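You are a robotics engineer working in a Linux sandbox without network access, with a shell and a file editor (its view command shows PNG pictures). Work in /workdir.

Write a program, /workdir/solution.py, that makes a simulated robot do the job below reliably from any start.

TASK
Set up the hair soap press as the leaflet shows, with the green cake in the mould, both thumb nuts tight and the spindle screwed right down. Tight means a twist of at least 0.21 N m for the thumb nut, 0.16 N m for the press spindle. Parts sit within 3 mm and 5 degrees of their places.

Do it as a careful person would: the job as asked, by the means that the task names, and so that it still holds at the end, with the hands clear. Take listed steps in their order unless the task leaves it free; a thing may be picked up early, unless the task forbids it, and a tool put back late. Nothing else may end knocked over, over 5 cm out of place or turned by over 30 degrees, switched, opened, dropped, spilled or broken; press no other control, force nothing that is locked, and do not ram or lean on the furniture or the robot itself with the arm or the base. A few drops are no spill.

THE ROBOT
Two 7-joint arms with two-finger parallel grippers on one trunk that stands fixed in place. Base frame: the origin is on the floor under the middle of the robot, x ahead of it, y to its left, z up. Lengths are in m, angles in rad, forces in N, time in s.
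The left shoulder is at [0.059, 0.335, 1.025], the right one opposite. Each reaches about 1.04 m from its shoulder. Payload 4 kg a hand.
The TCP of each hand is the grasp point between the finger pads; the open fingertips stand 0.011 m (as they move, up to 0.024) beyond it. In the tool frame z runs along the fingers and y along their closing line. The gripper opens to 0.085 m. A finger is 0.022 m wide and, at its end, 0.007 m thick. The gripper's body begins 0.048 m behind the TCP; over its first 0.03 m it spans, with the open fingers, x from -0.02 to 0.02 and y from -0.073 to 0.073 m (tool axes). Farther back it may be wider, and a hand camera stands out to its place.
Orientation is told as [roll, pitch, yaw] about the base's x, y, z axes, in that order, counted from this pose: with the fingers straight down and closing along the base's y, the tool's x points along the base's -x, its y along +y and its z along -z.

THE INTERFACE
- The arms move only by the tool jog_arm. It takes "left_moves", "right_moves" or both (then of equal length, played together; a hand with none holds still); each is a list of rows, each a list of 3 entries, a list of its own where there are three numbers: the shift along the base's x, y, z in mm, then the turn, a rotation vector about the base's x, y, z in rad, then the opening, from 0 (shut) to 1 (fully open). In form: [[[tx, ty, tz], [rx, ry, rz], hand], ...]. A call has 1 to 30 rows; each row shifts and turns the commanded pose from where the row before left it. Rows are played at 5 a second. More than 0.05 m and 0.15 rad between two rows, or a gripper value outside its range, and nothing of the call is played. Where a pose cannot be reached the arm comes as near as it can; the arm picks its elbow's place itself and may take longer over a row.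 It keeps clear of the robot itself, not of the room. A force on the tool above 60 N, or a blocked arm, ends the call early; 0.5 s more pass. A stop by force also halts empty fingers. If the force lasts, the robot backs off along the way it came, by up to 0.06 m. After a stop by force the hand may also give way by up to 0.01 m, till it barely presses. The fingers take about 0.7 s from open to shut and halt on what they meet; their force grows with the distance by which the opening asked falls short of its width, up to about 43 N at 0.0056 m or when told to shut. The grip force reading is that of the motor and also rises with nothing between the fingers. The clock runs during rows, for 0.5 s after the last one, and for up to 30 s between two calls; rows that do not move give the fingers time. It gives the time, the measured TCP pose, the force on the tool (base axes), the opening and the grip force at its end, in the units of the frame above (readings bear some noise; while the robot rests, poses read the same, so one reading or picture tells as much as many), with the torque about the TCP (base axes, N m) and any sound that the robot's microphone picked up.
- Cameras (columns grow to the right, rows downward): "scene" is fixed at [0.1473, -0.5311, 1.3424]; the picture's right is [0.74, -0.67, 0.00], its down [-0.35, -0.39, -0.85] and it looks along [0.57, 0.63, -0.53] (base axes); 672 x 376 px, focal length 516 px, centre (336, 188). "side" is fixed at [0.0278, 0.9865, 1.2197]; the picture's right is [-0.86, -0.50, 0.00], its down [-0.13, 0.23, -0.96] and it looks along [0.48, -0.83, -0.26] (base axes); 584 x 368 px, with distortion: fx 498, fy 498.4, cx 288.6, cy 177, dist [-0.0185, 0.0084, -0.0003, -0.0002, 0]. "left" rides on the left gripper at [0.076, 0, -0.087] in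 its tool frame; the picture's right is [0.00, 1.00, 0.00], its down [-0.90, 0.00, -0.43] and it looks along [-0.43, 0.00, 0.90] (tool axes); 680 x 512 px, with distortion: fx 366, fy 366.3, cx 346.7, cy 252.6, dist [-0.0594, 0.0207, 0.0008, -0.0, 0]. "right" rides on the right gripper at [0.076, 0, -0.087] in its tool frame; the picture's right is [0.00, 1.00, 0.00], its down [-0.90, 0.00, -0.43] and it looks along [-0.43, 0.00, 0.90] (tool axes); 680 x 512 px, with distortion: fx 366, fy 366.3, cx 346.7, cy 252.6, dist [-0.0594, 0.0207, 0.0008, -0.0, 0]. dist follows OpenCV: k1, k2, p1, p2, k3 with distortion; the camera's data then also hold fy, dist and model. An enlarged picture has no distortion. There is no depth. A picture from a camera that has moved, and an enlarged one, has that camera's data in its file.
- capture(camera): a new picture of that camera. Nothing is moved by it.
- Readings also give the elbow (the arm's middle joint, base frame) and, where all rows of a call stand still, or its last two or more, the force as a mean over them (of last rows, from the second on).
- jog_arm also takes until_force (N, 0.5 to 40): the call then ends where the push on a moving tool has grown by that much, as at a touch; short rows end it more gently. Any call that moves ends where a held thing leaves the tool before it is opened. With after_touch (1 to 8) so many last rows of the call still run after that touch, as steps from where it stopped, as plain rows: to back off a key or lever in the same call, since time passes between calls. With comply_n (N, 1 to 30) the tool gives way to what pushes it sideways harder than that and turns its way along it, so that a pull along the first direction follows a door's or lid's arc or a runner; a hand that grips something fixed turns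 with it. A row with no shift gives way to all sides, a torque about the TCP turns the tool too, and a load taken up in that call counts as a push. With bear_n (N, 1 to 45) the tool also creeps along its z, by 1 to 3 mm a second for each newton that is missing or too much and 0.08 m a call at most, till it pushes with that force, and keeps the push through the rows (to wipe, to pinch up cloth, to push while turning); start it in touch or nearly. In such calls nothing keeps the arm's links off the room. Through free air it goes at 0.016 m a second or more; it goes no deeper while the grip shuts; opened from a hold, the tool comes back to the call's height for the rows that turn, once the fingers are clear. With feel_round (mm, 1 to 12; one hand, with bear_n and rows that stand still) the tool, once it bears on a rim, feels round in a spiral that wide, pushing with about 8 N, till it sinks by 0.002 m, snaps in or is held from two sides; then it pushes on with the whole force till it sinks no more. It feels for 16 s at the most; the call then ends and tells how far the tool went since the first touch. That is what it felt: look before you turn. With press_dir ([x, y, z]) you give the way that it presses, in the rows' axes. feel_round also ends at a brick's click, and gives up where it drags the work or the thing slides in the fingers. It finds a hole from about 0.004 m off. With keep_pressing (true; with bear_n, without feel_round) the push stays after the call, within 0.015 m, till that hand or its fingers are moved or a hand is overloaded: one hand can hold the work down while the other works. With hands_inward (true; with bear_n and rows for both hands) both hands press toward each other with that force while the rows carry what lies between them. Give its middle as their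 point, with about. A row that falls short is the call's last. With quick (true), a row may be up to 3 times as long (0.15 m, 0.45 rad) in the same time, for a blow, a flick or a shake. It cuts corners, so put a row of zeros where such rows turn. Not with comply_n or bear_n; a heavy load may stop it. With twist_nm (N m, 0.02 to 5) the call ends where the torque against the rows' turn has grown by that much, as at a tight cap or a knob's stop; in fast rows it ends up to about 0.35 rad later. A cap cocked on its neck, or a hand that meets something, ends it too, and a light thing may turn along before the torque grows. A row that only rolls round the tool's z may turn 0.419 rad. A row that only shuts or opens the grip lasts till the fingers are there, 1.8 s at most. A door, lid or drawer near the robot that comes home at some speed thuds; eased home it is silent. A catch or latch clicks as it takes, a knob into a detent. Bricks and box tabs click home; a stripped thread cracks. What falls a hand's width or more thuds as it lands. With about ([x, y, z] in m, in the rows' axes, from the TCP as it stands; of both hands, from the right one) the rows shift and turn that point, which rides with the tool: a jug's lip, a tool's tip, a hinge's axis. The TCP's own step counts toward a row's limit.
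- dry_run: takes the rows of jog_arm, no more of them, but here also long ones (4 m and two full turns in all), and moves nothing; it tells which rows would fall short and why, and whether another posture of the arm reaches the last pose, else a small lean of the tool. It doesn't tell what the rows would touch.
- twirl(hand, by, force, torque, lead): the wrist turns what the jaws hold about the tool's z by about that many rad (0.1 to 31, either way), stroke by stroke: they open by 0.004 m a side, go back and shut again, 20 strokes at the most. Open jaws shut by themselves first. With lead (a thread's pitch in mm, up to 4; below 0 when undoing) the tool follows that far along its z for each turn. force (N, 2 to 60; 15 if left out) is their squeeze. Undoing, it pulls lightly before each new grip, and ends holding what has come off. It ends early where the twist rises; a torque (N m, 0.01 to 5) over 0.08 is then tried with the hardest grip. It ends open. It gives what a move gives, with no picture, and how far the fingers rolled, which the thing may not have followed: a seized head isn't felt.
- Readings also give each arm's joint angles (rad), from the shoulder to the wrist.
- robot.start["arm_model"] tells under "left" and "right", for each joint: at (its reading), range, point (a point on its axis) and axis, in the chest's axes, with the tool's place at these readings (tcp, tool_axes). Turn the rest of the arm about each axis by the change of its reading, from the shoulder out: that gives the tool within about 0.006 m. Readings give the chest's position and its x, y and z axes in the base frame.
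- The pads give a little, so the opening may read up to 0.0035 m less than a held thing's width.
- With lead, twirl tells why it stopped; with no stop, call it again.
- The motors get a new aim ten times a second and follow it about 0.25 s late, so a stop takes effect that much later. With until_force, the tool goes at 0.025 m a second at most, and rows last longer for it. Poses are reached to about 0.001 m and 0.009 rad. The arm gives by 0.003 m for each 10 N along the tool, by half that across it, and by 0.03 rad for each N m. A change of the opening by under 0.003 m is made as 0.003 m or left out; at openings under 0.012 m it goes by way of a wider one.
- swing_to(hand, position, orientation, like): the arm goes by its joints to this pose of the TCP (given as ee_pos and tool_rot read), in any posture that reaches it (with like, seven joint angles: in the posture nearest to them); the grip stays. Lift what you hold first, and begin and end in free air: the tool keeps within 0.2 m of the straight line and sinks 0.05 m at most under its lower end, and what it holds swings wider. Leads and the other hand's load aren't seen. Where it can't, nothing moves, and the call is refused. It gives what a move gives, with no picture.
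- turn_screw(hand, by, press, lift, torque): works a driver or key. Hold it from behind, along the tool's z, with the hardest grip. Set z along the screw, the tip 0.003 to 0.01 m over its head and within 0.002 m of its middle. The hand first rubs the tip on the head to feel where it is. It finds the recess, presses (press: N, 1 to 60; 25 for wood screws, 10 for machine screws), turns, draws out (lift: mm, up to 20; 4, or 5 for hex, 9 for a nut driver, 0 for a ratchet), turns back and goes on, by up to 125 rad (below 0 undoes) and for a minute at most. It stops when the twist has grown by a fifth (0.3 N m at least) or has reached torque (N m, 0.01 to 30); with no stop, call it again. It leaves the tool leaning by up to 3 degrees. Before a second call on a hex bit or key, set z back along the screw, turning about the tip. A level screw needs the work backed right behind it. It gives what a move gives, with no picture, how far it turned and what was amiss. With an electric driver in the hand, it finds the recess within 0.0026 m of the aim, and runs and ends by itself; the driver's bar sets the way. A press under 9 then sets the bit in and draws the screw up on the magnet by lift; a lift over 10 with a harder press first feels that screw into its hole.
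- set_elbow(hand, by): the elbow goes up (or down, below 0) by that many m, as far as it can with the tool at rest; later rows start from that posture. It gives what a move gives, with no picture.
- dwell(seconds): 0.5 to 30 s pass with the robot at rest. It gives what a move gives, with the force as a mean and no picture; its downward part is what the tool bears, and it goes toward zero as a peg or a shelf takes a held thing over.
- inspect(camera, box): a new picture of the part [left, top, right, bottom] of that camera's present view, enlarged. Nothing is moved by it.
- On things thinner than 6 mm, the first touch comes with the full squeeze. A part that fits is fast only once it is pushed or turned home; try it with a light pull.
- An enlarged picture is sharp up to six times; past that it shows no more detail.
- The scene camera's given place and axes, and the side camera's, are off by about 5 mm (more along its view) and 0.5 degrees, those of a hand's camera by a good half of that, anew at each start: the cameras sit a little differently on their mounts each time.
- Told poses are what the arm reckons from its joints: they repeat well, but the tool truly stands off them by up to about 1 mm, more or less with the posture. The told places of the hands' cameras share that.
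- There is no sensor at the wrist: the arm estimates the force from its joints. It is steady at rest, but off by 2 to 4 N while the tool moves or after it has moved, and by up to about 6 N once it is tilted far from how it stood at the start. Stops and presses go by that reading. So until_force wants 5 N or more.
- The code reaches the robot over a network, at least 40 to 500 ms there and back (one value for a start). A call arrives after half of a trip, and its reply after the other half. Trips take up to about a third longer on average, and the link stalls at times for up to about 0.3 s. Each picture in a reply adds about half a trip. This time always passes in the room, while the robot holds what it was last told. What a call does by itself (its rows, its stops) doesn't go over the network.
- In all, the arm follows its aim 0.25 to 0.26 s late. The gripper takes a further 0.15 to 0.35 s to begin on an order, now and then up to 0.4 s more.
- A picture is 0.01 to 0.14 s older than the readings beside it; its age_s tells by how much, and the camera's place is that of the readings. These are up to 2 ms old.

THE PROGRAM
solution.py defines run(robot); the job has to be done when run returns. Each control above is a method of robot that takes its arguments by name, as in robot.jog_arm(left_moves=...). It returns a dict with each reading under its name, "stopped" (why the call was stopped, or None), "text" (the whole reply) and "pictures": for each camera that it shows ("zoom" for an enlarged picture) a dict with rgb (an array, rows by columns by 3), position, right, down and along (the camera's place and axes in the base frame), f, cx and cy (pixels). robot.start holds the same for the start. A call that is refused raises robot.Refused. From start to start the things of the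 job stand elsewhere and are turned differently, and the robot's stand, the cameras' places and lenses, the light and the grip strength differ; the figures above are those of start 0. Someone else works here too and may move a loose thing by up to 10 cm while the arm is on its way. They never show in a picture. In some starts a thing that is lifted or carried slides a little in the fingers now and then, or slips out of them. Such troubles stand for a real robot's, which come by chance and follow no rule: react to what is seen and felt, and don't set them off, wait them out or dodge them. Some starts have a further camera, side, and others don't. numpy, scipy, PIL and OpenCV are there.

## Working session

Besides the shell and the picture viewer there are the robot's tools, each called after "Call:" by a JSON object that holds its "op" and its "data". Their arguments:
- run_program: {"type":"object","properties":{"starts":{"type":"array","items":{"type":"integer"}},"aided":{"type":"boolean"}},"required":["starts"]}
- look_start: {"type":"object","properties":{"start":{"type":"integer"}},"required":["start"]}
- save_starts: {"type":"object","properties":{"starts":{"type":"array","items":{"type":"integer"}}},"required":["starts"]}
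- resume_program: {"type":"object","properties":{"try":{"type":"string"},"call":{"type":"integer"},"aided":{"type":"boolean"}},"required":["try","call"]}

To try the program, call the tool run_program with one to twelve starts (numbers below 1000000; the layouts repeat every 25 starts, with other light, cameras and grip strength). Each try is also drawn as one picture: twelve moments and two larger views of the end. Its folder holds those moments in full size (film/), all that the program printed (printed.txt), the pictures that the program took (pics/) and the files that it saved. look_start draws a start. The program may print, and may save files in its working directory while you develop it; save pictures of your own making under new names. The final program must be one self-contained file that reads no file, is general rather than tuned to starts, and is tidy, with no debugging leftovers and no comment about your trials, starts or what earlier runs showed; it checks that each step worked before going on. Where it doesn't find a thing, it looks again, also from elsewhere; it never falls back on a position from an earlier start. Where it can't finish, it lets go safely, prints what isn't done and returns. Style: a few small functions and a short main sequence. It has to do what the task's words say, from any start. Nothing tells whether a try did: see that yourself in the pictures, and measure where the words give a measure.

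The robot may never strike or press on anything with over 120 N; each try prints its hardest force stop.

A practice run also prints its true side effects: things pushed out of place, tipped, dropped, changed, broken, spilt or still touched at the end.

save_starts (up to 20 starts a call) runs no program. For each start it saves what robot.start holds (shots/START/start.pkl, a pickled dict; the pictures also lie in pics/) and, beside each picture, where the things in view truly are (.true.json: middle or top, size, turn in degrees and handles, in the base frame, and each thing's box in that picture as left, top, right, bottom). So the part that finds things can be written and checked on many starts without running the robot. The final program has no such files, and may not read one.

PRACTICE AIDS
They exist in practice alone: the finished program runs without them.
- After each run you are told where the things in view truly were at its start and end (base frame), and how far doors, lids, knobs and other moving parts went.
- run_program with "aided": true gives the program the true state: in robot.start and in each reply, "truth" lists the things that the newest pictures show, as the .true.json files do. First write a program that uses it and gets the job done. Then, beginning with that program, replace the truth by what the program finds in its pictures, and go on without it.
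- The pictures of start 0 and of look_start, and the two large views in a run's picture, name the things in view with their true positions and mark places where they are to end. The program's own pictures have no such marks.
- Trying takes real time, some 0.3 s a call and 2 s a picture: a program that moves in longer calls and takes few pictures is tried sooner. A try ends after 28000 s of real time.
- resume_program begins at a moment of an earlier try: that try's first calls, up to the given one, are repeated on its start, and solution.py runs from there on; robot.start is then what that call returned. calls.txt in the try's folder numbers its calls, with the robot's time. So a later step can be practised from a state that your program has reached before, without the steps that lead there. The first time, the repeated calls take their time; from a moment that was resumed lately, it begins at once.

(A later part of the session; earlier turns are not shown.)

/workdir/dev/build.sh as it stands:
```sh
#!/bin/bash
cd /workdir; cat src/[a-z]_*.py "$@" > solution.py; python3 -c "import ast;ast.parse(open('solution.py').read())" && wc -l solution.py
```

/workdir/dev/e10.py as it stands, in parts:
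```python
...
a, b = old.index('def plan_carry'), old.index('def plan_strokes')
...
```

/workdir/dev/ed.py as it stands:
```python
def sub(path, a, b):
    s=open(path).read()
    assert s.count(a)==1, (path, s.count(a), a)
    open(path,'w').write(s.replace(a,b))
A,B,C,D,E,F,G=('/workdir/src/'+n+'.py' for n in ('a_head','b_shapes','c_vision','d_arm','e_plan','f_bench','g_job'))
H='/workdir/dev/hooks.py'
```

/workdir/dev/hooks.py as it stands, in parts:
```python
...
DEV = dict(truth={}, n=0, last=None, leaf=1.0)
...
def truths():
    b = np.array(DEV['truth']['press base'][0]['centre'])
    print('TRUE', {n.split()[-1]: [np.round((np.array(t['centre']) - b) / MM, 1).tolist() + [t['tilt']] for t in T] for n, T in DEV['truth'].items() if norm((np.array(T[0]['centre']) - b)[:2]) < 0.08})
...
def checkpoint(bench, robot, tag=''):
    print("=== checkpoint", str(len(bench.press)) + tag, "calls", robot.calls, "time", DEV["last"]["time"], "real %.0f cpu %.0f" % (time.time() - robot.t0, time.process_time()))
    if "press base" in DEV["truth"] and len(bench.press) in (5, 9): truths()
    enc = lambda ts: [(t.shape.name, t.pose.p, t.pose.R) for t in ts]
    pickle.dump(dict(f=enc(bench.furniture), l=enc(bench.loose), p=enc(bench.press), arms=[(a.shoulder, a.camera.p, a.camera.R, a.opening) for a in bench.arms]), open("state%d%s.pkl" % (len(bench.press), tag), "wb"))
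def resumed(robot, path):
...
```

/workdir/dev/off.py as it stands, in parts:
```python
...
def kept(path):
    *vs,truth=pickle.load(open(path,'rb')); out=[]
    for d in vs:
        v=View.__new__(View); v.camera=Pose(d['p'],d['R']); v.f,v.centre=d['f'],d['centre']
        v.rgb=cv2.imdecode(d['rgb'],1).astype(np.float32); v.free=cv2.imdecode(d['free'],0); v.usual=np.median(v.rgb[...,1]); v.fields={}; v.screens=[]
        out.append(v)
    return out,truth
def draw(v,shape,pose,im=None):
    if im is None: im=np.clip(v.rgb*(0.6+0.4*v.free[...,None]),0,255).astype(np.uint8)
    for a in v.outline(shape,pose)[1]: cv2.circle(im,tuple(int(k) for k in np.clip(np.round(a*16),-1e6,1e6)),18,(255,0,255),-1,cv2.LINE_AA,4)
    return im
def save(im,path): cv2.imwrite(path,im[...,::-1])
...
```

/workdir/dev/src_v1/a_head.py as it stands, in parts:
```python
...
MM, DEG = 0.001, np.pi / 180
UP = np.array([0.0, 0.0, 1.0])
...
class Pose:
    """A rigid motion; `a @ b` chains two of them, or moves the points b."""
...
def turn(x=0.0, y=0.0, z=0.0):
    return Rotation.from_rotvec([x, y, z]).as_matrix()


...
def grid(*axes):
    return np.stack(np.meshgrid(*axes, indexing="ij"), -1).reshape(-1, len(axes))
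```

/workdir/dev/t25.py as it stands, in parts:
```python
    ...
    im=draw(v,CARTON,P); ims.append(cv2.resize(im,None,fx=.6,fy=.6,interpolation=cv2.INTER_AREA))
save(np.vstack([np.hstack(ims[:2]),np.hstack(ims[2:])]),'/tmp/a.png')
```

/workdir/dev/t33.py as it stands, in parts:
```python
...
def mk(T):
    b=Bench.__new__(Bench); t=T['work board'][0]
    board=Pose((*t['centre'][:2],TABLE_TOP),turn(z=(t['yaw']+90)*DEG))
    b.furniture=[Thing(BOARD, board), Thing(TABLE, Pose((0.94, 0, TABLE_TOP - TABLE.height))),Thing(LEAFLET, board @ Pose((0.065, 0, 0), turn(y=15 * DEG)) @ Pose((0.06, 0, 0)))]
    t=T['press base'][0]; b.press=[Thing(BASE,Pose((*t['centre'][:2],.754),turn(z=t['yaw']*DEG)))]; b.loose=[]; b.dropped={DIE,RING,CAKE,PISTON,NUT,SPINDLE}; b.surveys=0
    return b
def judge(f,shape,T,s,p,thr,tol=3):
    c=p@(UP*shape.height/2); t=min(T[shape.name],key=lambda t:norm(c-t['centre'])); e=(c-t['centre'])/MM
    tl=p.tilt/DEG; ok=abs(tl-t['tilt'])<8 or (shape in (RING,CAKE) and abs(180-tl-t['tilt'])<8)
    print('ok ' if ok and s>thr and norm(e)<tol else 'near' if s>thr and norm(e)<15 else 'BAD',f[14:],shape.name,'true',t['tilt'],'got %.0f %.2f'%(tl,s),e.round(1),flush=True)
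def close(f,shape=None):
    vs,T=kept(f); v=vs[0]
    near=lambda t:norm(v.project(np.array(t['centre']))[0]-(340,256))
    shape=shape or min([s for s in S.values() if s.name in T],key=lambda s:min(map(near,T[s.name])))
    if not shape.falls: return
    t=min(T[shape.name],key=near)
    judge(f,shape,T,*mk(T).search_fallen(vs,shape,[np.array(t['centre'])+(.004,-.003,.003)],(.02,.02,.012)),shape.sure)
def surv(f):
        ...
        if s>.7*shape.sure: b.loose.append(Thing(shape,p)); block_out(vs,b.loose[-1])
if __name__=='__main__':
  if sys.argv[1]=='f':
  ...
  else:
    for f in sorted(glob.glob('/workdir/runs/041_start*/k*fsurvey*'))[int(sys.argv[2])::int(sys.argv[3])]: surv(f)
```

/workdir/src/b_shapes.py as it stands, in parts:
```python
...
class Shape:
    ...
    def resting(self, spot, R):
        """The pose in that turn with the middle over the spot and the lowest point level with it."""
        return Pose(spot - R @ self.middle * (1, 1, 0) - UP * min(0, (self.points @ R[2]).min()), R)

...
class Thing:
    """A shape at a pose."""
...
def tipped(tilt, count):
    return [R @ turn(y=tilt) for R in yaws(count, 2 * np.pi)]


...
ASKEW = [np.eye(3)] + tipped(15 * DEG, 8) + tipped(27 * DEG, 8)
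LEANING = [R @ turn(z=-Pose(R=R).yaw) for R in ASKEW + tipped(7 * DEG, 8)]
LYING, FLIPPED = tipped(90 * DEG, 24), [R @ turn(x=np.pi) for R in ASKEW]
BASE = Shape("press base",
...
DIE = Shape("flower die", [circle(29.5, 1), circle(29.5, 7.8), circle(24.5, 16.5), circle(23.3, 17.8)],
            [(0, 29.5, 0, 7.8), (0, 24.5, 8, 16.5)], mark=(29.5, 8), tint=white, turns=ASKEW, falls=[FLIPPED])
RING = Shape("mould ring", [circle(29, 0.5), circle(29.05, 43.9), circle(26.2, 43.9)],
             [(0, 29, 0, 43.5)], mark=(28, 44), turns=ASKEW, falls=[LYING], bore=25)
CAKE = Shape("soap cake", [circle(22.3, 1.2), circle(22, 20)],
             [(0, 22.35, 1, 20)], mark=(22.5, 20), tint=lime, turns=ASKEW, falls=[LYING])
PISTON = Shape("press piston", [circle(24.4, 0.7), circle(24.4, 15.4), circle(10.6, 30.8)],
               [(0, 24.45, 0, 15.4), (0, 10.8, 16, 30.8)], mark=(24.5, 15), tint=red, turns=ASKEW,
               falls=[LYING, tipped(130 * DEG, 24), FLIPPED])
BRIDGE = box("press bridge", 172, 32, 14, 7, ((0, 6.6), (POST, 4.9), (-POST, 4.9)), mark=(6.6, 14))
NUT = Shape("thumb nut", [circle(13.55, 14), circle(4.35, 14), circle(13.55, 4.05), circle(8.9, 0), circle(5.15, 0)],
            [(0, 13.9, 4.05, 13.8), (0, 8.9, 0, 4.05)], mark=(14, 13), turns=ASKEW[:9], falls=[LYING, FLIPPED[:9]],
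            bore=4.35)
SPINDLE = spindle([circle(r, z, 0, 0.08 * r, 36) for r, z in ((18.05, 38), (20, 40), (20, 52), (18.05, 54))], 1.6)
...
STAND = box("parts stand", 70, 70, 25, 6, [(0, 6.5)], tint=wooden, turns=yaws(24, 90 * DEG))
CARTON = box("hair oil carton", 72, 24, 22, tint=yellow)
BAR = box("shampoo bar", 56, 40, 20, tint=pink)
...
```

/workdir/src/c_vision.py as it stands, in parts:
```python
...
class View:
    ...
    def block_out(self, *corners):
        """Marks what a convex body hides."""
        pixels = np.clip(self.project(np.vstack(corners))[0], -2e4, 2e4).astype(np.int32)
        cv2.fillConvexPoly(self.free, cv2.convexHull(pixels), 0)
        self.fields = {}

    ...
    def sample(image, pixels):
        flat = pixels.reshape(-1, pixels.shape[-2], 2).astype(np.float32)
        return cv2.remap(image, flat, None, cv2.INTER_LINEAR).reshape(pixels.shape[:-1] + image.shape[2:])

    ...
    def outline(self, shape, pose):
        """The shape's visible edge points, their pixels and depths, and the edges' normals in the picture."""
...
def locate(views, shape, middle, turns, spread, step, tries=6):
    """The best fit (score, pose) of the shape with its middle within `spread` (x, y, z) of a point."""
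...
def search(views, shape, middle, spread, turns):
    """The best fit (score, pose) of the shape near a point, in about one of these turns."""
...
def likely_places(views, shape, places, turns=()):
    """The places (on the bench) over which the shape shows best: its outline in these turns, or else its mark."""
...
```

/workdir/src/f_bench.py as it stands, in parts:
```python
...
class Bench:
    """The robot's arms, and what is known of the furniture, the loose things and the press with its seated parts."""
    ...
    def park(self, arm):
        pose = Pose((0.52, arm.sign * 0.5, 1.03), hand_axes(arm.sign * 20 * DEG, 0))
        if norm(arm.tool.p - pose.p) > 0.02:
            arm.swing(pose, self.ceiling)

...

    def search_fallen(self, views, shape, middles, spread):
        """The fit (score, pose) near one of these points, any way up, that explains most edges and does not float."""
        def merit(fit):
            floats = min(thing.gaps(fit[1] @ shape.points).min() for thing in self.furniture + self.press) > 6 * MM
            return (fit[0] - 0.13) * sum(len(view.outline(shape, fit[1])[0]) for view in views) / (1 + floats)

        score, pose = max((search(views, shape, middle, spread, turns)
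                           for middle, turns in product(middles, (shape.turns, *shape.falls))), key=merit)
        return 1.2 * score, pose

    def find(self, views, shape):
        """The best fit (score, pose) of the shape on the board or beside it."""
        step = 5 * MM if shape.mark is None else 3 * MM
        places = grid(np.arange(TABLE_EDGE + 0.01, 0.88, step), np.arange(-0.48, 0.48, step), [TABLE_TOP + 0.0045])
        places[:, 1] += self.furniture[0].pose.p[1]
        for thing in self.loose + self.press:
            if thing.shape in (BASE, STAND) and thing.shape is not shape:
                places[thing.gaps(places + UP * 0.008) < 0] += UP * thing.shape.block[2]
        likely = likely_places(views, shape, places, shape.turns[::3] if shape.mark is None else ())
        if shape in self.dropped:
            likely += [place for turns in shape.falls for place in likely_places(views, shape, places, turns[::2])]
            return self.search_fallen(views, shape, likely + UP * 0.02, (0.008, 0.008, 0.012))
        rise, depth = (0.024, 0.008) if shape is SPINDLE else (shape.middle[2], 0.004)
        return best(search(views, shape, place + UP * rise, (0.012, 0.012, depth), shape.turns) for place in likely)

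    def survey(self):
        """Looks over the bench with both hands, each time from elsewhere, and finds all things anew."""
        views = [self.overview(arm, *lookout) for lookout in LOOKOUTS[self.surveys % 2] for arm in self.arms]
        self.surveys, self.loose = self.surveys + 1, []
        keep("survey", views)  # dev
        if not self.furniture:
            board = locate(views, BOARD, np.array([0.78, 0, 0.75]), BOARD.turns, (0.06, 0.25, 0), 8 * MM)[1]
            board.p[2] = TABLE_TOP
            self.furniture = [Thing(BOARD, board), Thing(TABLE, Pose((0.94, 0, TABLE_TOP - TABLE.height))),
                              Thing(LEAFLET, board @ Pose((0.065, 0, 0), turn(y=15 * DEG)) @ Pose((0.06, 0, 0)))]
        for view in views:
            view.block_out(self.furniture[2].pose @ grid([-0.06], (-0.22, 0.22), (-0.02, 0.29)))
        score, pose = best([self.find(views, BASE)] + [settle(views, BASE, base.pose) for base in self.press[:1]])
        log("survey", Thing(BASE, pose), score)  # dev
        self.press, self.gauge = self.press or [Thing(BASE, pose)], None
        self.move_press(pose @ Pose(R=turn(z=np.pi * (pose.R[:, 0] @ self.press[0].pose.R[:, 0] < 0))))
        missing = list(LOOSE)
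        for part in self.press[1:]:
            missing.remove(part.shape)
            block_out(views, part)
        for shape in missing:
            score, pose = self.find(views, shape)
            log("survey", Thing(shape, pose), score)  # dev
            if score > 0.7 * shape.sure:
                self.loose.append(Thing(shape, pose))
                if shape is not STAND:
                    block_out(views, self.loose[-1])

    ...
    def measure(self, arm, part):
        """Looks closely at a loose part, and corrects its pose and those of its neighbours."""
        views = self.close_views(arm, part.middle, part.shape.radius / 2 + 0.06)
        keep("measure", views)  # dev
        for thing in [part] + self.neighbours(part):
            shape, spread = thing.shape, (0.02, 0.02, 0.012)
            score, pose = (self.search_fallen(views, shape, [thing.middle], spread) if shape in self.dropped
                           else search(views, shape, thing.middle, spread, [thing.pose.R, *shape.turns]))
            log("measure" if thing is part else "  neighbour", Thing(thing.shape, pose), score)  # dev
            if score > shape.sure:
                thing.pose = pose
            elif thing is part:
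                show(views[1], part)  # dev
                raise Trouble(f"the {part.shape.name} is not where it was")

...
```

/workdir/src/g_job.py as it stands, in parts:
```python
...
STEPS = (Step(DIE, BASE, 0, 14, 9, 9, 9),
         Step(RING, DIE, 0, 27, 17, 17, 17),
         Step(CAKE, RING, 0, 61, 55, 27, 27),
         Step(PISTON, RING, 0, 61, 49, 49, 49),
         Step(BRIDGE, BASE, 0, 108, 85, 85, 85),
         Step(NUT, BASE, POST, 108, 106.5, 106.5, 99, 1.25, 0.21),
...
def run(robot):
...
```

```bash
cd /workdir/dev; cat > /tmp/e2.py <<'EOF'
from ed import *
sub(F, '''    def search_fallen(self, views, shape, middles, spread):
        """The fit (score, pose) near one of these points, any way up, that explains most edges and does not float."""
''', '''    def search_fallen(self, views, shape, guesses, spread):
        """The fit (score, pose) near one of the guesses (middle, turns) that explains most edges and does not float."""
''')
sub(F, '''        score, pose = max((search(views, shape, middle, spread, turns)
                           for middle, turns in product(middles, (shape.turns, *shape.falls))), key=merit)
''', '''        score, pose = max((search(views, shape, middle, spread, turns) for middle, turns in guesses), key=merit)
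''')
sub(F, '''            likely += [place for turns in shape.falls for place in likely_places(views, shape, places, turns[::2])]
            return self.search_fallen(views, shape, likely + UP * 0.02, (0.008, 0.008, 0.012))
''', '''            guesses = [(place + UP * 0.02, shape.turns) for place in likely]
            guesses += [(shape.resting(place, turns[0]) @ shape.middle, turns) for turns in shape.falls
                        for place in likely_places(views, shape, places, turns[::2])]
            return self.search_fallen(views, shape, guesses, (0.008, 0.008, 0.012))
''')
sub(F, '''            score, pose = (self.search_fallen(views, shape, [thing.middle], spread) if shape in self.dropped
                           else search(views, shape, thing.middle, spread, [thing.pose.R, *shape.turns]))
''', '''            if shape in self.dropped:
                guesses = product([thing.middle], (shape.turns, *shape.falls))
                score, pose = self.search_fallen(views, shape, guesses, spread)
            else:
                score, pose = search(views, shape, thing.middle, spread, [thing.pose.R, *shape.turns])
''')
sub('/workdir/dev/t33.py', "search_fallen(vs,shape,[np.array(t['centre'])+(.004,-.003,.003)],", "search_fallen(vs,shape,product([np.array(t['centre'])+(.004,-.003,.003)],(shape.turns,*shape.falls)),")
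EOF
PYTHONPATH=. python3 /tmp/e2.py; cat off.py; ls ../runs/041_start*/k*fsurvey* | wc -l; (OMP_NUM_THREADS=1 timeout 570 python3 t33.py s 0 2 > /tmp/s0.txt 2>&1 &  OMP_NUM_THREADS=1 timeout 570 python3 t33.py s 1 2 > /tmp/s1.txt 2>&1; wait); cat /tmp/s0.txt /tmp/s1.txt
```

```text
import pickle,time,glob,sys
exec(''.join(l for f in sorted(glob.glob('/workdir/src/[a-g]_*.py')) for l in open(f) if not l.rstrip().endswith('# dev')))
np.set_printoptions(precision=2, suppress=True, linewidth=170)
def kept(path):
    *vs,truth=pickle.load(open(path,'rb')); out=[]
    for d in vs:
        v=View.__new__(View); v.camera=Pose(d['p'],d['R']); v.f,v.centre=d['f'],d['centre']
        v.rgb=cv2.imdecode(d['rgb'],1).astype(np.float32); v.free=cv2.imdecode(d['free'],0); v.usual=np.median(v.rgb[...,1]); v.fields={}; v.screens=[]
        out.append(v)
    return out,truth
def draw(v,shape,pose,im=None):
    if im is None: im=np.clip(v.rgb*(0.6+0.4*v.free[...,None]),0,255).astype(np.uint8)
    for a in v.outline(shape,pose)[1]: cv2.circle(im,tuple(int(k) for k in np.clip(np.round(a*16),-1e6,1e6)),18,(255,0,255),-1,cv2.LINE_AA,4)
    return im
def save(im,path): cv2.imwrite(path,im[...,::-1])
def load(run):
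    d=pickle.load(open(f'/workdir/runs/{run}/data.pkl','rb'))
    for e in d['data']:
        p=e['pic']; p['rgb']=cv2.imdecode(p['rgb'],1)
        if 'dist' in p:
            K=np.array([[p['f'],0,p['cx']-.5],[0,p['fy'],p['cy']-.5],[0,0,1]]); K2=K.copy(); K2[1,1]=p['f']
            p['rgb']=cv2.undistort(p['rgb'],K,np.array(p['dist']),None,K2)
    d['mount']={}; d['cal']={}
    for side in ('left','right'):
        E=[e for e in d['data'] if e['tag']=='finger' and e['side']==side]
        d['mount'][side]=finger_mount(E) if E else Pose()
    return d
def finger_mount(E):
    V=[View(e['pic'],Pose()) for e in E]; tool=Pose(E[0]['p'],E[0]['R']); cam=V[0].camera
    sc,seen=best(locate(V,PADS,tool@PADS.middle+cam.axis*dz,[tool.R],(6*MM,)*3,1.5*MM) for dz in (-.007,0,.007))
    return cam.inv@tool@seen.inv@cam
def view(d,e):
    v=View(e['pic'],d['mount'][e['side']]); v.block_out_hand(Pose(e['p'],e['R']),e['w']); return v
16
15.9s ok  041_start0/k012_fsurvey.pkl flower die true 0 got 0 0.92 [ 0.1  0.1 -0.7]
49.0s ok  041_start0/k012_fsurvey.pkl press piston true 90 got 88 0.65 [ 0.7  0.6 -2. ]
15.3s ok  041_start0/k012_fsurvey.pkl soap cake true 0 got 0 0.88 [ 0.2 -0.2 -1.6]
23.6s BAD 041_start0/k012_fsurvey.pkl mould ring true 90 got 92 0.45 [-88.2  59.   -3.3]
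36.2s near 041_start0/k012_fsurvey.pkl thumb nut true 0 got 180 0.78 [0.2 0.5 2.8]
37.3s BAD 041_start0/k012_fsurvey.pkl thumb nut true 0 got 164 0.51 [  1.2  74.3 -12.6]
14.9s ok  041_start0/k020_fsurvey.pkl flower die true 0 got 0 0.92 [-0.1  0.2 -0.6]
54.8s ok  041_start0/k020_fsurvey.pkl press piston true 180 got 180 0.93 [ 1.7  0.8 -3.4]
15.1s ok  041_start0/k020_fsurvey.pkl soap cake true 0 got 0 0.88 [ 0.5  0.4 -1.5]
26.7s ok  041_start0/k020_fsurvey.pkl mould ring true 180 got 0 0.80 [ 0.2  0.4 -1.8]
39.8s ok  041_start0/k020_fsurvey.pkl thumb nut true 180 got 180 0.86 [ 0.2  0.2 -0.9]
36.2s near 041_start0/k020_fsurvey.pkl thumb nut true 0 got 180 0.79 [0.2 0.9 2.1]
14.4s ok  041_start12/k014_fsurvey.pkl flower die true 0 got 0 0.80 [ 0.7  1.1 -0.2]
47.1s ok  041_start12/k014_fsurvey.pkl press piston true 90 got 90 0.68 [ 1.4  0.9 -1.3]
15.4s ok  041_start12/k014_fsurvey.pkl soap cake true 94 got 89 0.58 [-0.2  1.2 -0.5]
23.5s BAD 041_start12/k014_fsurvey.pkl mould ring true 90 got 0 0.49 [ -7.5   6.1 -14.3]
28.7s near 041_start12/k014_fsurvey.pkl thumb nut true 0 got 180 0.83 [-0.2  0.4  5.1]
29.8s BAD 041_start12/k014_fsurvey.pkl thumb nut true 0 got 95 0.59 [-56.2 242.6   5.3]
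13.6s ok  041_start12/k020_fsurvey.pkl flower die true 0 got 0 0.85 [1.  1.4 0.1]
15.7s ok  041_start0/k013_fsurvey.pkl flower die true 0 got 0 0.89 [ 0.1 -0.4 -0.7]
51.5s ok  041_start0/k013_fsurvey.pkl press piston true 90 got 87 0.64 [ 0.4  0.1 -0.9]
16.3s ok  041_start0/k013_fsurvey.pkl soap cake true 0 got 0 0.92 [ 0.3 -0.3 -1.5]
23.4s BAD 041_start0/k013_fsurvey.pkl mould ring true 90 got 95 0.49 [-186.6   -3.6  -13.4]
36.6s BAD 041_start0/k013_fsurvey.pkl thumb nut true 90 got 96 0.88 [-32.5  97.5  -3.3]
37.8s near 041_start0/k013_fsurvey.pkl thumb nut true 0 got 180 0.81 [0.4 0.8 2.4]
14.4s ok  041_start0/k021_fsurvey.pkl flower die true 0 got 0 0.90 [ 0.   0.1 -0.2]
54.6s ok  041_start0/k021_fsurvey.pkl press piston true 180 got 180 0.93 [0.5 0.  0. ]
15.1s ok  041_start0/k021_fsurvey.pkl soap cake true 0 got 0 0.92 [ 0.3  0.5 -1.4]
27.4s ok  041_start0/k021_fsurvey.pkl mould ring true 180 got 0 0.80 [ 0.1  0.4 -0.4]
40.8s ok  041_start0/k021_fsurvey.pkl thumb nut true 180 got 180 0.87 [ 0.   0.3 -0.6]
35.4s near 041_start0/k021_fsurvey.pkl thumb nut true 0 got 180 0.81 [0.  1.5 3. ]
15.4s ok  041_start12/k015_fsurvey.pkl flower die true 0 got 0 0.76 [-0.   1.6  0.7]
47.7s ok  041_start12/k015_fsurvey.pkl press piston true 90 got 89 0.65 [ 0.2  1.7 -0.5]
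15.6s ok  041_start12/k015_fsurvey.pkl soap cake true 94 got 93 0.60 [-0.9  1.1  0.2]
22.8s BAD 041_start12/k015_fsurvey.pkl mould ring true 90 got 29 0.48 [109.7  30.9  -7.9]
30.4s ok  041_start12/k015_fsurvey.pkl thumb nut true 0 got 0 1.01 [-0.2  1.1 -2. ]
30.1s BAD 041_start12/k015_fsurvey.pkl thumb nut true 0 got 94 0.63 [-42.4 -43.1  -3.2]
14.4s ok  041_start12/k021_fsurvey.pkl flower die true 0 got 0 0.84 [ 0.6  1.  -0.1]
```

```bash
cd /workdir/dev; cat > t34.py <<'EOF'
from t33 import *
import cProfile,pstats
f='/workdir/runs/041_start0/k012_fsurvey.pkl'
vs,T=kept(f); b=mk(T)
for view in vs: view.block_out(b.furniture[2].pose @ grid([-0.06], (-0.22, 0.22), (-0.02, 0.29)))
cProfile.run('s,p=b.find(vs,RING)','/tmp/prof')
pstats.Stats('/tmp/prof').sort_stats('cumtime').print_stats(14)
t=T['mould ring'][0]; print(t)
fit=b.search_fallen(vs,RING,[(np.array(t['centre']),LYING)],(.008,.008,.012)); print(fit[0],fit[1]@RING.middle,fit[1].tilt/DEG, s, p@RING.middle)
ims=[]
for v in vs:
    im=draw(v,RING,fit[1]); im=draw(v,RING,p,im); ims.append(im); print(im.shape)
save(np.vstack([np.hstack(ims[:2]),np.hstack(ims[2:])]),'/tmp/a.png')
EOF
OMP_NUM_THREADS=1 python3 t34.py | cut -c1-170
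```

```text
Sun Dec 27 10:04:08 2026    /tmp/prof

         1139512 function calls (1137238 primitive calls) in 24.974 seconds

   Ordered by: cumulative time
   List reduced from 194 to 14 due to restriction <14>

   ncalls  tottime  percall  cumtime  percall filename:lineno(function)
        1    0.000    0.000   24.974   24.974 {built-in method builtins.exec}
        1    0.000    0.000   24.973   24.973 <string>:1(<module>)
        1    0.001    0.001   24.973   24.973 <string>:833(find)
      347    0.550    0.002   23.347    0.067 <string>:393(agreement)
     1388    4.106    0.003   22.749    0.016 <string>:356(agreement)
      333    0.008    0.000   22.537    0.068 <string>:423(likeness)
        2    0.002    0.001   22.185   11.092 <string>:478(likely_places)
       28    0.003    0.000   22.177    0.792 <string>:480(merit)
     7292    6.408    0.001   11.680    0.002 <string>:311(project)
    10448    0.051    0.000    5.552    0.001 <string>:330(sample)
    19813    5.093    0.000    5.101    0.000 <string>:33(__matmul__)
    10448    4.895    0.000    4.895    0.000 {remap}
 2911/673    0.002    0.000    2.769    0.004 {built-in method builtins.max}
        1    0.000    0.000    2.767    2.767 <string>:824(search_fallen)


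{'name': 'mould ring', 'centre': [0.722, 0.179, 0.783], 'size': [0.058, 0.058, 0.044], 'yaw': -10.0, 'tilt': 90, 'foot_top_z': [0.752, 0.814]}
0.5897374501220292 [0.72 0.18 0.78] 90.81889390859203 0.7231044017485458 [0.55 0.17 0.77]
(513, 680, 3)
(513, 680, 3)
(513, 680, 3)
(513, 680, 3)
```

View /tmp/a.png

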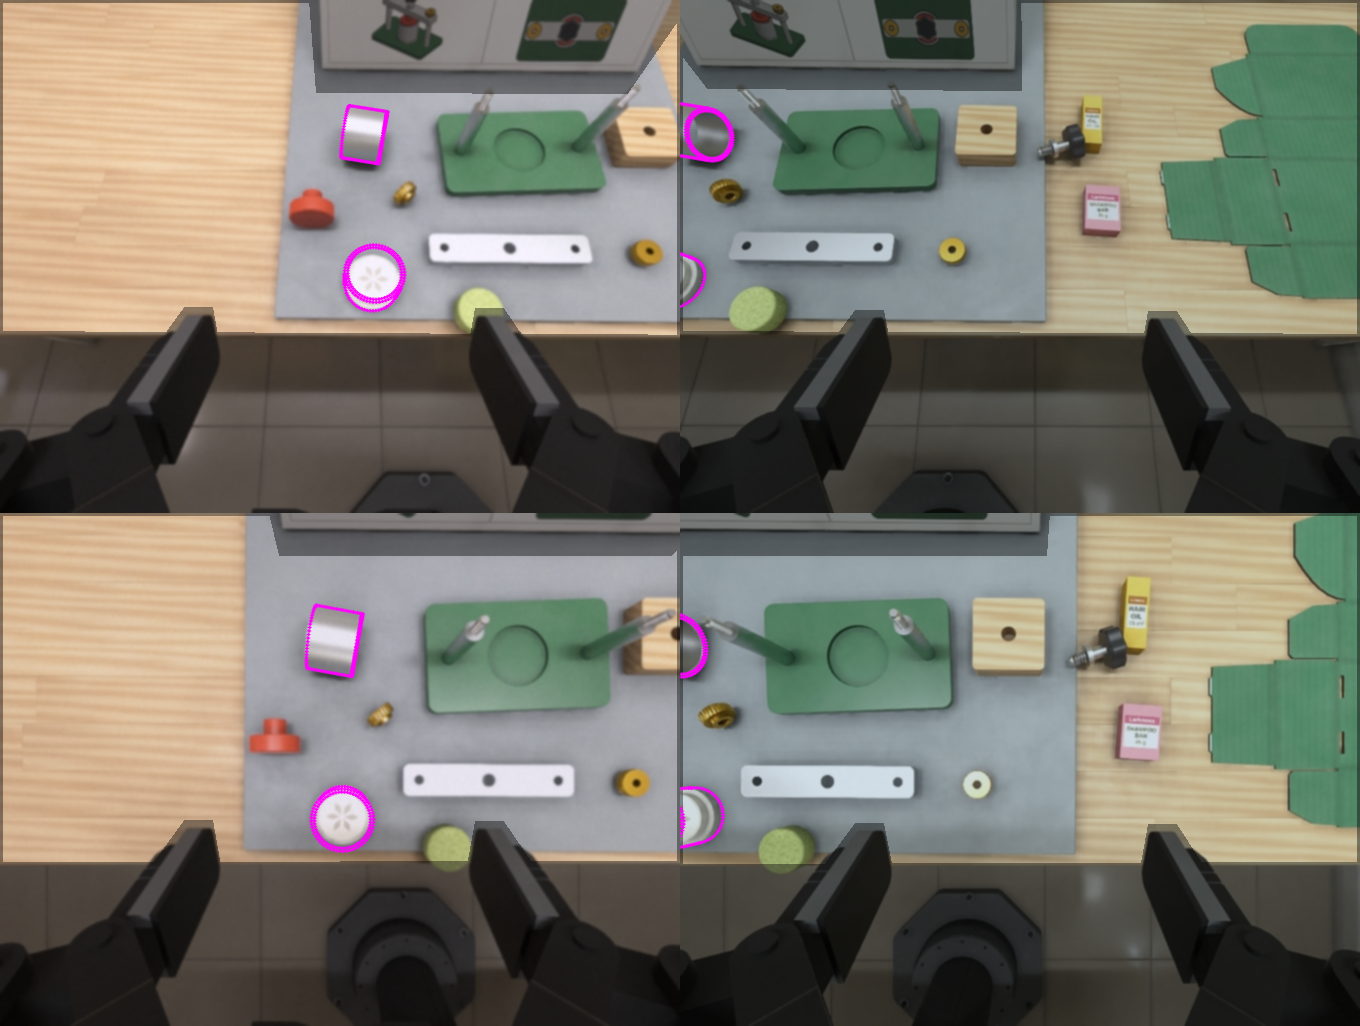

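```bash
cd /workdir/dev; cat > /tmp/e3.py <<'EOF'
from ed import *
sub(B, "LYING, FLIPPED = tipped(90 * DEG, 24), [R @ turn(x=np.pi) for R in ASKEW]", "LYING, FLIPPED = tipped(90 * DEG, 48), [R @ turn(x=np.pi) for R in ASKEW]")
sub(B, "turns=ASKEW, falls=[LYING], bore=25)", "turns=ASKEW, falls=[LYING[:24]], bore=25)")
sub(B, "tint=lime, turns=ASKEW, falls=[LYING])", "tint=lime, turns=ASKEW, falls=[LYING[:24]])")
sub(B, "falls=[LYING, tipped(130 * DEG, 24), FLIPPED])", "falls=[LYING[::2], tipped(130 * DEG, 24), FLIPPED])")
sub(B, """mark=(14, 13), turns=ASKEW[:9], falls=[LYING, FLIPPED[:9]],
            bore=4.35)""", """mark=(14, 13), turns=ASKEW[:9],
            falls=[LYING[::2], FLIPPED[:9]], bore=4.35)""")
sub(F, "        for shape in missing:\n", "        for shape in sorted(missing, key=lambda shape: shape in self.dropped):\n")
EOF
PYTHONPATH=. python3 /tmp/e3.py
cat > t35.py <<'EOF'
from t33 import *
def one(f):
    _,T=kept(f)
    for shape in (RING,NUT,CAKE):
        for t in T.get(shape.name,[]):
            if not 60<t['tilt']<120 : continue
            vs,_=kept(f); b=mk(T)
            for view in vs:
                view.block_out(b.furniture[2].pose @ grid([-0.06], (-0.22, 0.22), (-0.02, 0.29)))
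                for n in (DIE,RING,CAKE,PISTON,NUT,BRIDGE,SPINDLE,BAR,CARTON):
                    for o in T.get(n.name,[]):
                        if o is not t:
                            if n.block is None:
                                u=np.random.default_rng(0).normal(size=(60,3)); view.block_out(o['centre']+u/norm(u,axis=1,keepdims=True)*max(o['size'])*.55)
                            else: view.block_out(Pose(o['centre'],turn(z=o['yaw']*DEG))@(grid(*[(-.52,.52)]*3)*o['size']))
            t0=time.time(); s,p=b.find(vs,shape); print('%4.1fs'%(time.time()-t0),end=' '); judge(f,shape,{shape.name:[t]},s,p,.7*shape.sure,6)
for f in sorted(glob.glob('/workdir/runs/041_start*/k*fsurvey*'))[int(sys.argv[1])::2]: one(f)
EOF
(OMP_NUM_THREADS=1 timeout 570 python3 t35.py 0 > /tmp/s0.txt 2>&1 &  OMP_NUM_THREADS=1 timeout 570 python3 t35.py 1 > /tmp/s1.txt 2>&1; wait); cat /tmp/s0.txt /tmp/s1.txt
```

```text
23.2s near 041_start0/k012_fsurvey.pkl mould ring true 90 got 17 0.42 [-13.2   1.8  -3.7]
28.6s BAD 041_start0/k012_fsurvey.pkl thumb nut true 90 got 90 0.74 [ -52.8 -102.4  -13.7]
24.2s BAD 041_start12/k014_fsurvey.pkl mould ring true 90 got 94 0.59 [97.9 48.6 -5.7]
30.7s BAD 041_start12/k014_fsurvey.pkl thumb nut true 90 got 88 0.87 [-11.3 113.9 -13.3]
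17.8s ok  041_start12/k014_fsurvey.pkl soap cake true 94 got 91 0.58 [ 0.5  0.3 -0.5]
33.1s BAD 041_start12/k020_fsurvey.pkl thumb nut true 90 got 88 0.90 [-13.1 171.7 -12.9]
18.2s ok  041_start12/k020_fsurvey.pkl soap cake true 94 got 93 0.56 [ 1.5  0.3 -2.2]
22.6s BAD 041_start5/k012_fsurvey.pkl mould ring true 90 got 86 0.49 [-190.  -221.8  -10.7]
30.6s BAD 041_start5/k012_fsurvey.pkl thumb nut true 90 got 98 0.89 [ -45.2 -173.9   -7.6]
33.1s BAD 041_start9/k015_fsurvey.pkl thumb nut true 90 got 89 0.91 [  9.9 103.9 -10.5]
17.5s ok  041_start9/k015_fsurvey.pkl soap cake true 94 got 91 0.66 [-1.4 -2.1  1.8]
23.9s BAD 041_start0/k013_fsurvey.pkl mould ring true 90 got 18 0.49 [-175.5   -0.5  -13.8]
31.1s BAD 041_start0/k013_fsurvey.pkl thumb nut true 90 got 180 0.68 [ -67.7 -259.5  -17. ]
24.3s BAD 041_start12/k015_fsurvey.pkl mould ring true 90 got 26 0.43 [94.  17.2  0.5]
32.6s BAD 041_start12/k015_fsurvey.pkl thumb nut true 90 got 180 0.71 [-57.4 -23.3 -17.8]
17.4s ok  041_start12/k015_fsurvey.pkl soap cake true 94 got 93 0.60 [-0.9  1.1  0.2]
33.2s BAD 041_start12/k021_fsurvey.pkl thumb nut true 90 got 90 0.73 [-33.1 102.6   4.9]
18.2s ok  041_start12/k021_fsurvey.pkl soap cake true 94 got 94 0.60 [-0.1  0.7 -0.6]
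23.7s BAD 041_start5/k013_fsurvey.pkl mould ring true 90 got 7 0.48 [-138.4   -1.3  -16.9]
30.9s BAD 041_start5/k013_fsurvey.pkl thumb nut true 90 got 89 0.84 [ -47.8 -221.2   -2.8]
34.5s BAD 041_start9/k016_fsurvey.pkl thumb nut true 90 got 166 0.66 [ 61.6  26.8 -15.2]
17.9s ok  041_start9/k016_fsurvey.pkl soap cake true 94 got 94 0.63 [-0.1 -1.6 -4.2]
```

```bash
cd /workdir/dev; cat > t36.py <<'EOF'
from t33 import *
f='/workdir/runs/041_start0/k012_fsurvey.pkl'
def prep(f,t):
    vs,T=kept(f); b=mk(T)
    for view in vs:
        view.block_out(b.furniture[2].pose @ grid([-0.06], (-0.22, 0.22), (-0.02, 0.29)))
        for n in (DIE,RING,CAKE,PISTON,NUT,BRIDGE,SPINDLE,BAR,CARTON):
            for o in T.get(n.name,[]):
                if o!=t:
                    if n.block is None:
                        u=np.random.default_rng(0).normal(size=(60,3)); view.block_out(o['centre']+u/norm(u,axis=1,keepdims=True)*max(o['size'])*.55)
                    else: view.block_out(Pose(o['centre'],turn(z=o['yaw']*DEG))@(grid(*[(-.52,.52)]*3)*o['size']))
    return vs,b
if __name__=='__main__':
  _,T=kept(f); t=[t for t in T['thumb nut'] if t['tilt']>60][0]; print(t)
  vs,b=prep(f,t)
  fit=b.search_fallen(vs,NUT,[(np.array(t['centre']),NUT.falls[0])],(.008,.008,.012)); print(fit[0],fit[1]@NUT.middle,fit[1].tilt/DEG)
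  s,p=b.find(vs,NUT); print(s,p@NUT.middle,p.tilt/DEG)
  ims=[draw(v,NUT,p,draw(v,NUT,fit[1])) for v in vs]
  save(np.vstack([np.hstack(ims[:2]),np.hstack(ims[2:])]),'/tmp/a.png')
EOF
OMP_NUM_THREADS=1 python3 t36.py | cut -c1-170
```

```text
{'name': 'thumb nut', 'centre': [0.652, 0.132, 0.768], 'size': [0.028, 0.028, 0.014], 'yaw': 130.0, 'tilt': 90, 'foot_top_z': [0.749, 0.787]}
0.5010264987847408 [0.65 0.13 0.77] 89.11806717144796
0.741135574913025 [0.6  0.03 0.75] 89.74394505046233
```

View /tmp/a.png

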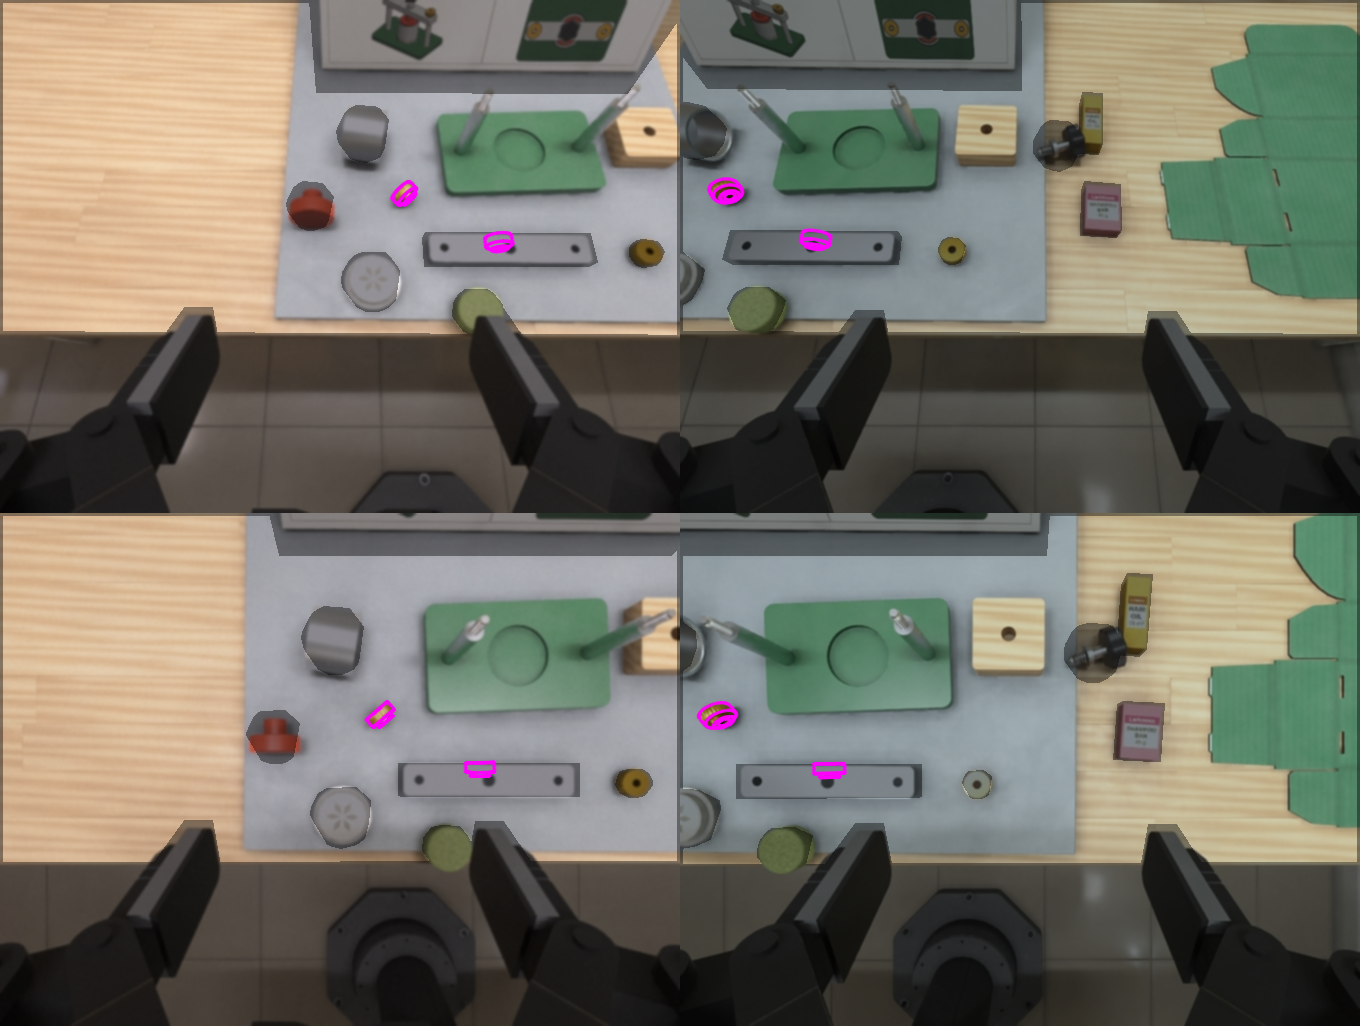

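```bash
cd /workdir/dev; cat > /tmp/e4.py <<'EOF'
from ed import *
sub(F, """            return (fit[0] - 0.13) * sum(len(view.outline(shape, fit[1])[0]) for view in views) / (1 + floats)
""", """            seen = sum(view.sample(view.free, view.outline(shape, fit[1])[1]).sum() for view in views)
            return (fit[0] - 0.13) * seen / (1 + floats)
""")
EOF
PYTHONPATH=. python3 /tmp/e4.py
cat > t35.py <<'EOF'
from t33 import *
def prep(f,t):
    vs,T=kept(f); b=mk(T)
    for view in vs: view.block_out(b.furniture[2].pose @ grid([-0.06], (-0.22, 0.22), (-0.02, 0.29)))
    for n in (DIE,RING,CAKE,PISTON,NUT,BRIDGE,SPINDLE,BAR,CARTON,STAND):
        for o in T.get(n.name,[]):
            if o!=t:
                c=np.array(o['centre'])
                if n.block is not None: s,p=locate(vs,n,c,n.turns,(.004,)*3,.004)
                elif n is SPINDLE: s,p=search(vs,n,c,(.02,.02,.012),n.turns)
                else: s,p=search(vs,n,c,(.002,)*3,n.turns if o['tilt']<45 else FLIPPED if o['tilt']>150 else LYING[::2])
                b.loose.append(Thing(n,p))
                if n is not STAND: block_out(vs,b.loose[-1])
    return vs,b
def one(f):
    _,T=kept(f)
    for shape in (RING,NUT):
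        for t in T.get(shape.name,[]):
            if not 60<t['tilt']<120 : continue
            vs,b=prep(f,t)
            t0=time.time(); s,p=b.find(vs,shape); 
            s0,p0=b.search_fallen(vs,shape,[(np.array(t['centre']),shape.falls[0])],(.008,.008,.012))
            print('%4.1fs at true %.2f'%(time.time()-t0,s0),end=' '); judge(f,shape,{shape.name:[t]},s,p,.7*shape.sure,6)
            ims=[draw(v,shape,p) for v in vs]; save(np.vstack([np.hstack(ims[:2]),np.hstack(ims[2:])]),'/tmp/f_%s_%s_%s.jpg'%(f.split('/')[-2][9:],f.split('/')[-1][:4],shape.name[-3:]))
if __name__=='__main__':
    for f in sorted(glob.glob('/workdir/runs/041_start*/k*fsurvey*'))[int(sys.argv[1])::2]: one(f)
EOF
(OMP_NUM_THREADS=1 timeout 570 python3 t35.py 0 > /tmp/s0.txt 2>&1 &  OMP_NUM_THREADS=1 timeout 570 python3 t35.py 1 > /tmp/s1.txt 2>&1; wait); cat /tmp/s0.txt /tmp/s1.txt
```

```text
24.9s at true 0.55 ok  041_start0/k012_fsurvey.pkl mould ring true 90 got 88 0.55 [ 0.   1.2 -1.2]
32.4s at true 0.50 near 041_start0/k012_fsurvey.pkl thumb nut true 90 got 17 0.50 [  3.7   3.4 -12.2]
26.3s at true 0.53 BAD 041_start12/k014_fsurvey.pkl mould ring true 90 got 0 0.49 [ -7.5   6.1 -14.3]
32.0s at true 0.55 BAD 041_start12/k014_fsurvey.pkl thumb nut true 90 got 95 0.59 [-113.2  223.6   -1.7]
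37.4s at true 0.57 near 041_start12/k020_fsurvey.pkl thumb nut true 90 got 0 0.60 [-2.6  1.2 -2.9]
25.8s at true 0.69 ok  041_start5/k012_fsurvey.pkl mould ring true 90 got 92 0.69 [ 1.  -0.5 -0. ]
32.5s at true 0.27 near 041_start5/k012_fsurvey.pkl thumb nut true 90 got 180 0.52 [ -0.4   2.6 -13.3]
35.6s at true 0.49 near 041_start9/k015_fsurvey.pkl thumb nut true 90 got 14 0.51 [-0.1 -1.2 -5.9]
26.1s at true 0.57 ok  041_start0/k013_fsurvey.pkl mould ring true 90 got 91 0.55 [-0.3 -0.9 -0.7]
32.6s at true 0.46 near 041_start0/k013_fsurvey.pkl thumb nut true 90 got 0 0.48 [  3.2   4.3 -12.3]
26.4s at true 0.63 near 041_start12/k015_fsurvey.pkl mould ring true 90 got 23 0.42 [-5.4  6.1 -1.1]
33.2s at true 0.47 BAD 041_start12/k015_fsurvey.pkl thumb nut true 90 got 82 0.61 [-111.7  356.3  -13.5]
37.1s at true 0.46 BAD 041_start12/k021_fsurvey.pkl thumb nut true 90 got 82 0.56 [-111.   355.9  -12.2]
26.8s at true 0.66 BAD 041_start5/k013_fsurvey.pkl mould ring true 90 got 0 0.42 [ 11.   -3.9 -12.4]
33.7s at true 0.47 near 041_start5/k013_fsurvey.pkl thumb nut true 90 got 180 0.58 [ 2.   1.6 -3.2]
36.5s at true 0.52 near 041_start9/k016_fsurvey.pkl thumb nut true 90 got 0 0.57 [ 0.1 -0.9 -4.5]
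```

View /tmp/f_12_k015_nut.jpg

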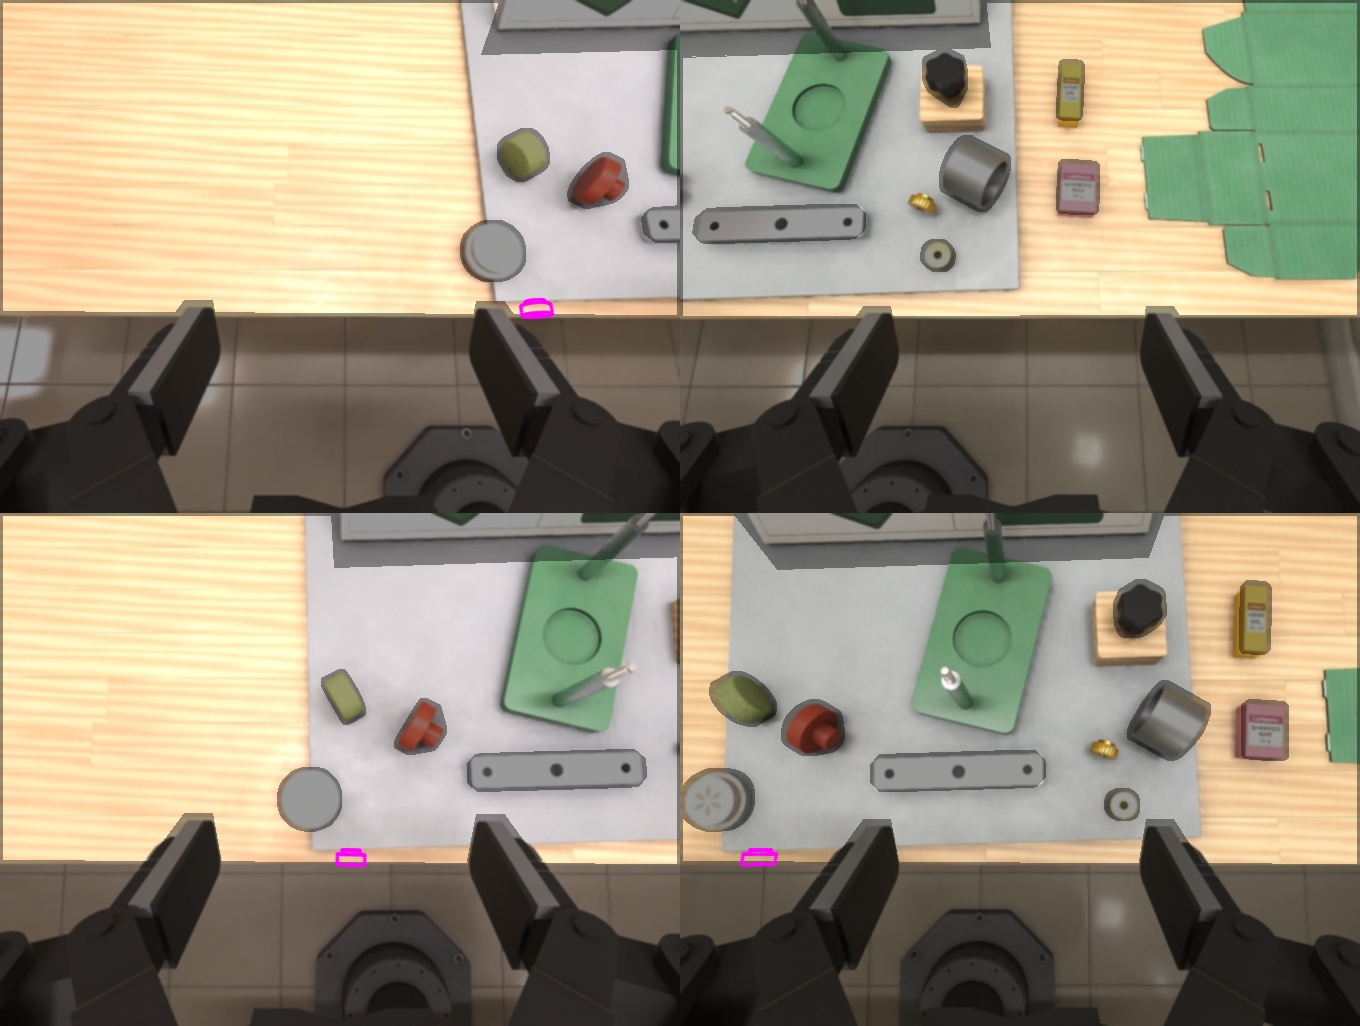

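```bash
cd /workdir/dev; cat > r5.py <<'EOF'

_run, _find, _mount = run, Bench.find, mount
def quick_find(self, views, shape):
    if shape in self.dropped and shape is not DEV.get("now"):
        ts = [t for t in DEV["truth"].get(shape.name, []) if all(norm(np.array(t["centre"]) - o.middle) > 0.015 for o in self.loose + self.press[1:] if o.shape is shape)]
        if ts:
            return self.search_fallen(views, shape, product([np.array(ts[0]["centre"])], (shape.turns, *shape.falls)), (0.004,) * 3)
    return _find(self, views, shape)
Bench.find = quick_find
def mount(bench, step):
    DEV["now"] = step.shape
    return _mount(bench, step)
STATES = {346.5: "041_start0/state1s0", 548.6: "041_start0/state1s1", 394.3: "041_start12/state1s0", 545.5: "041_start12/state1s1",
          365.2: "041_start5/state1s0", 531.2: "041_start5/state1s1", 347.5: "041_start9/state1s0", 569.2: "041_start9/state1s1"}
def run(robot):
    if robot.start["time"] < 1:
        return _run(robot)
    key = min(STATES, key=lambda t: abs(t - robot.start["time"])); print("time", robot.start["time"], STATES[key])
    bench, robot = resumed(robot, "/workdir/runs/%s.pkl" % STATES[key])
    bench.dropped = {DIE, RING, CAKE, PISTON, NUT}
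    bench.survey()
    for step in STEPS[:7]:
        checkpoint(bench, robot); mount(bench, step)
    for arm in bench.arms: bench.park(arm)
    checkpoint(bench, robot); truths()
EOF
cd ..; dev/build.sh dev/hooks.py dev/r5.py; ls runs/041_start9/*.pkl | grep state; tail -3 runs/041_start9/calls.txt | cut -c1-200; grep -n "^ *139\b" runs/041_start9/calls.txt | cut -c1-200
```

```text
1354 solution.py
runs/041_start9/state1s0.pkl
runs/041_start9/state1s1.pkl
227 566.0 s jog_arm
228 569.2 s swing_to
229 569.4 s inspect
139:139 347.7 s inspect
```

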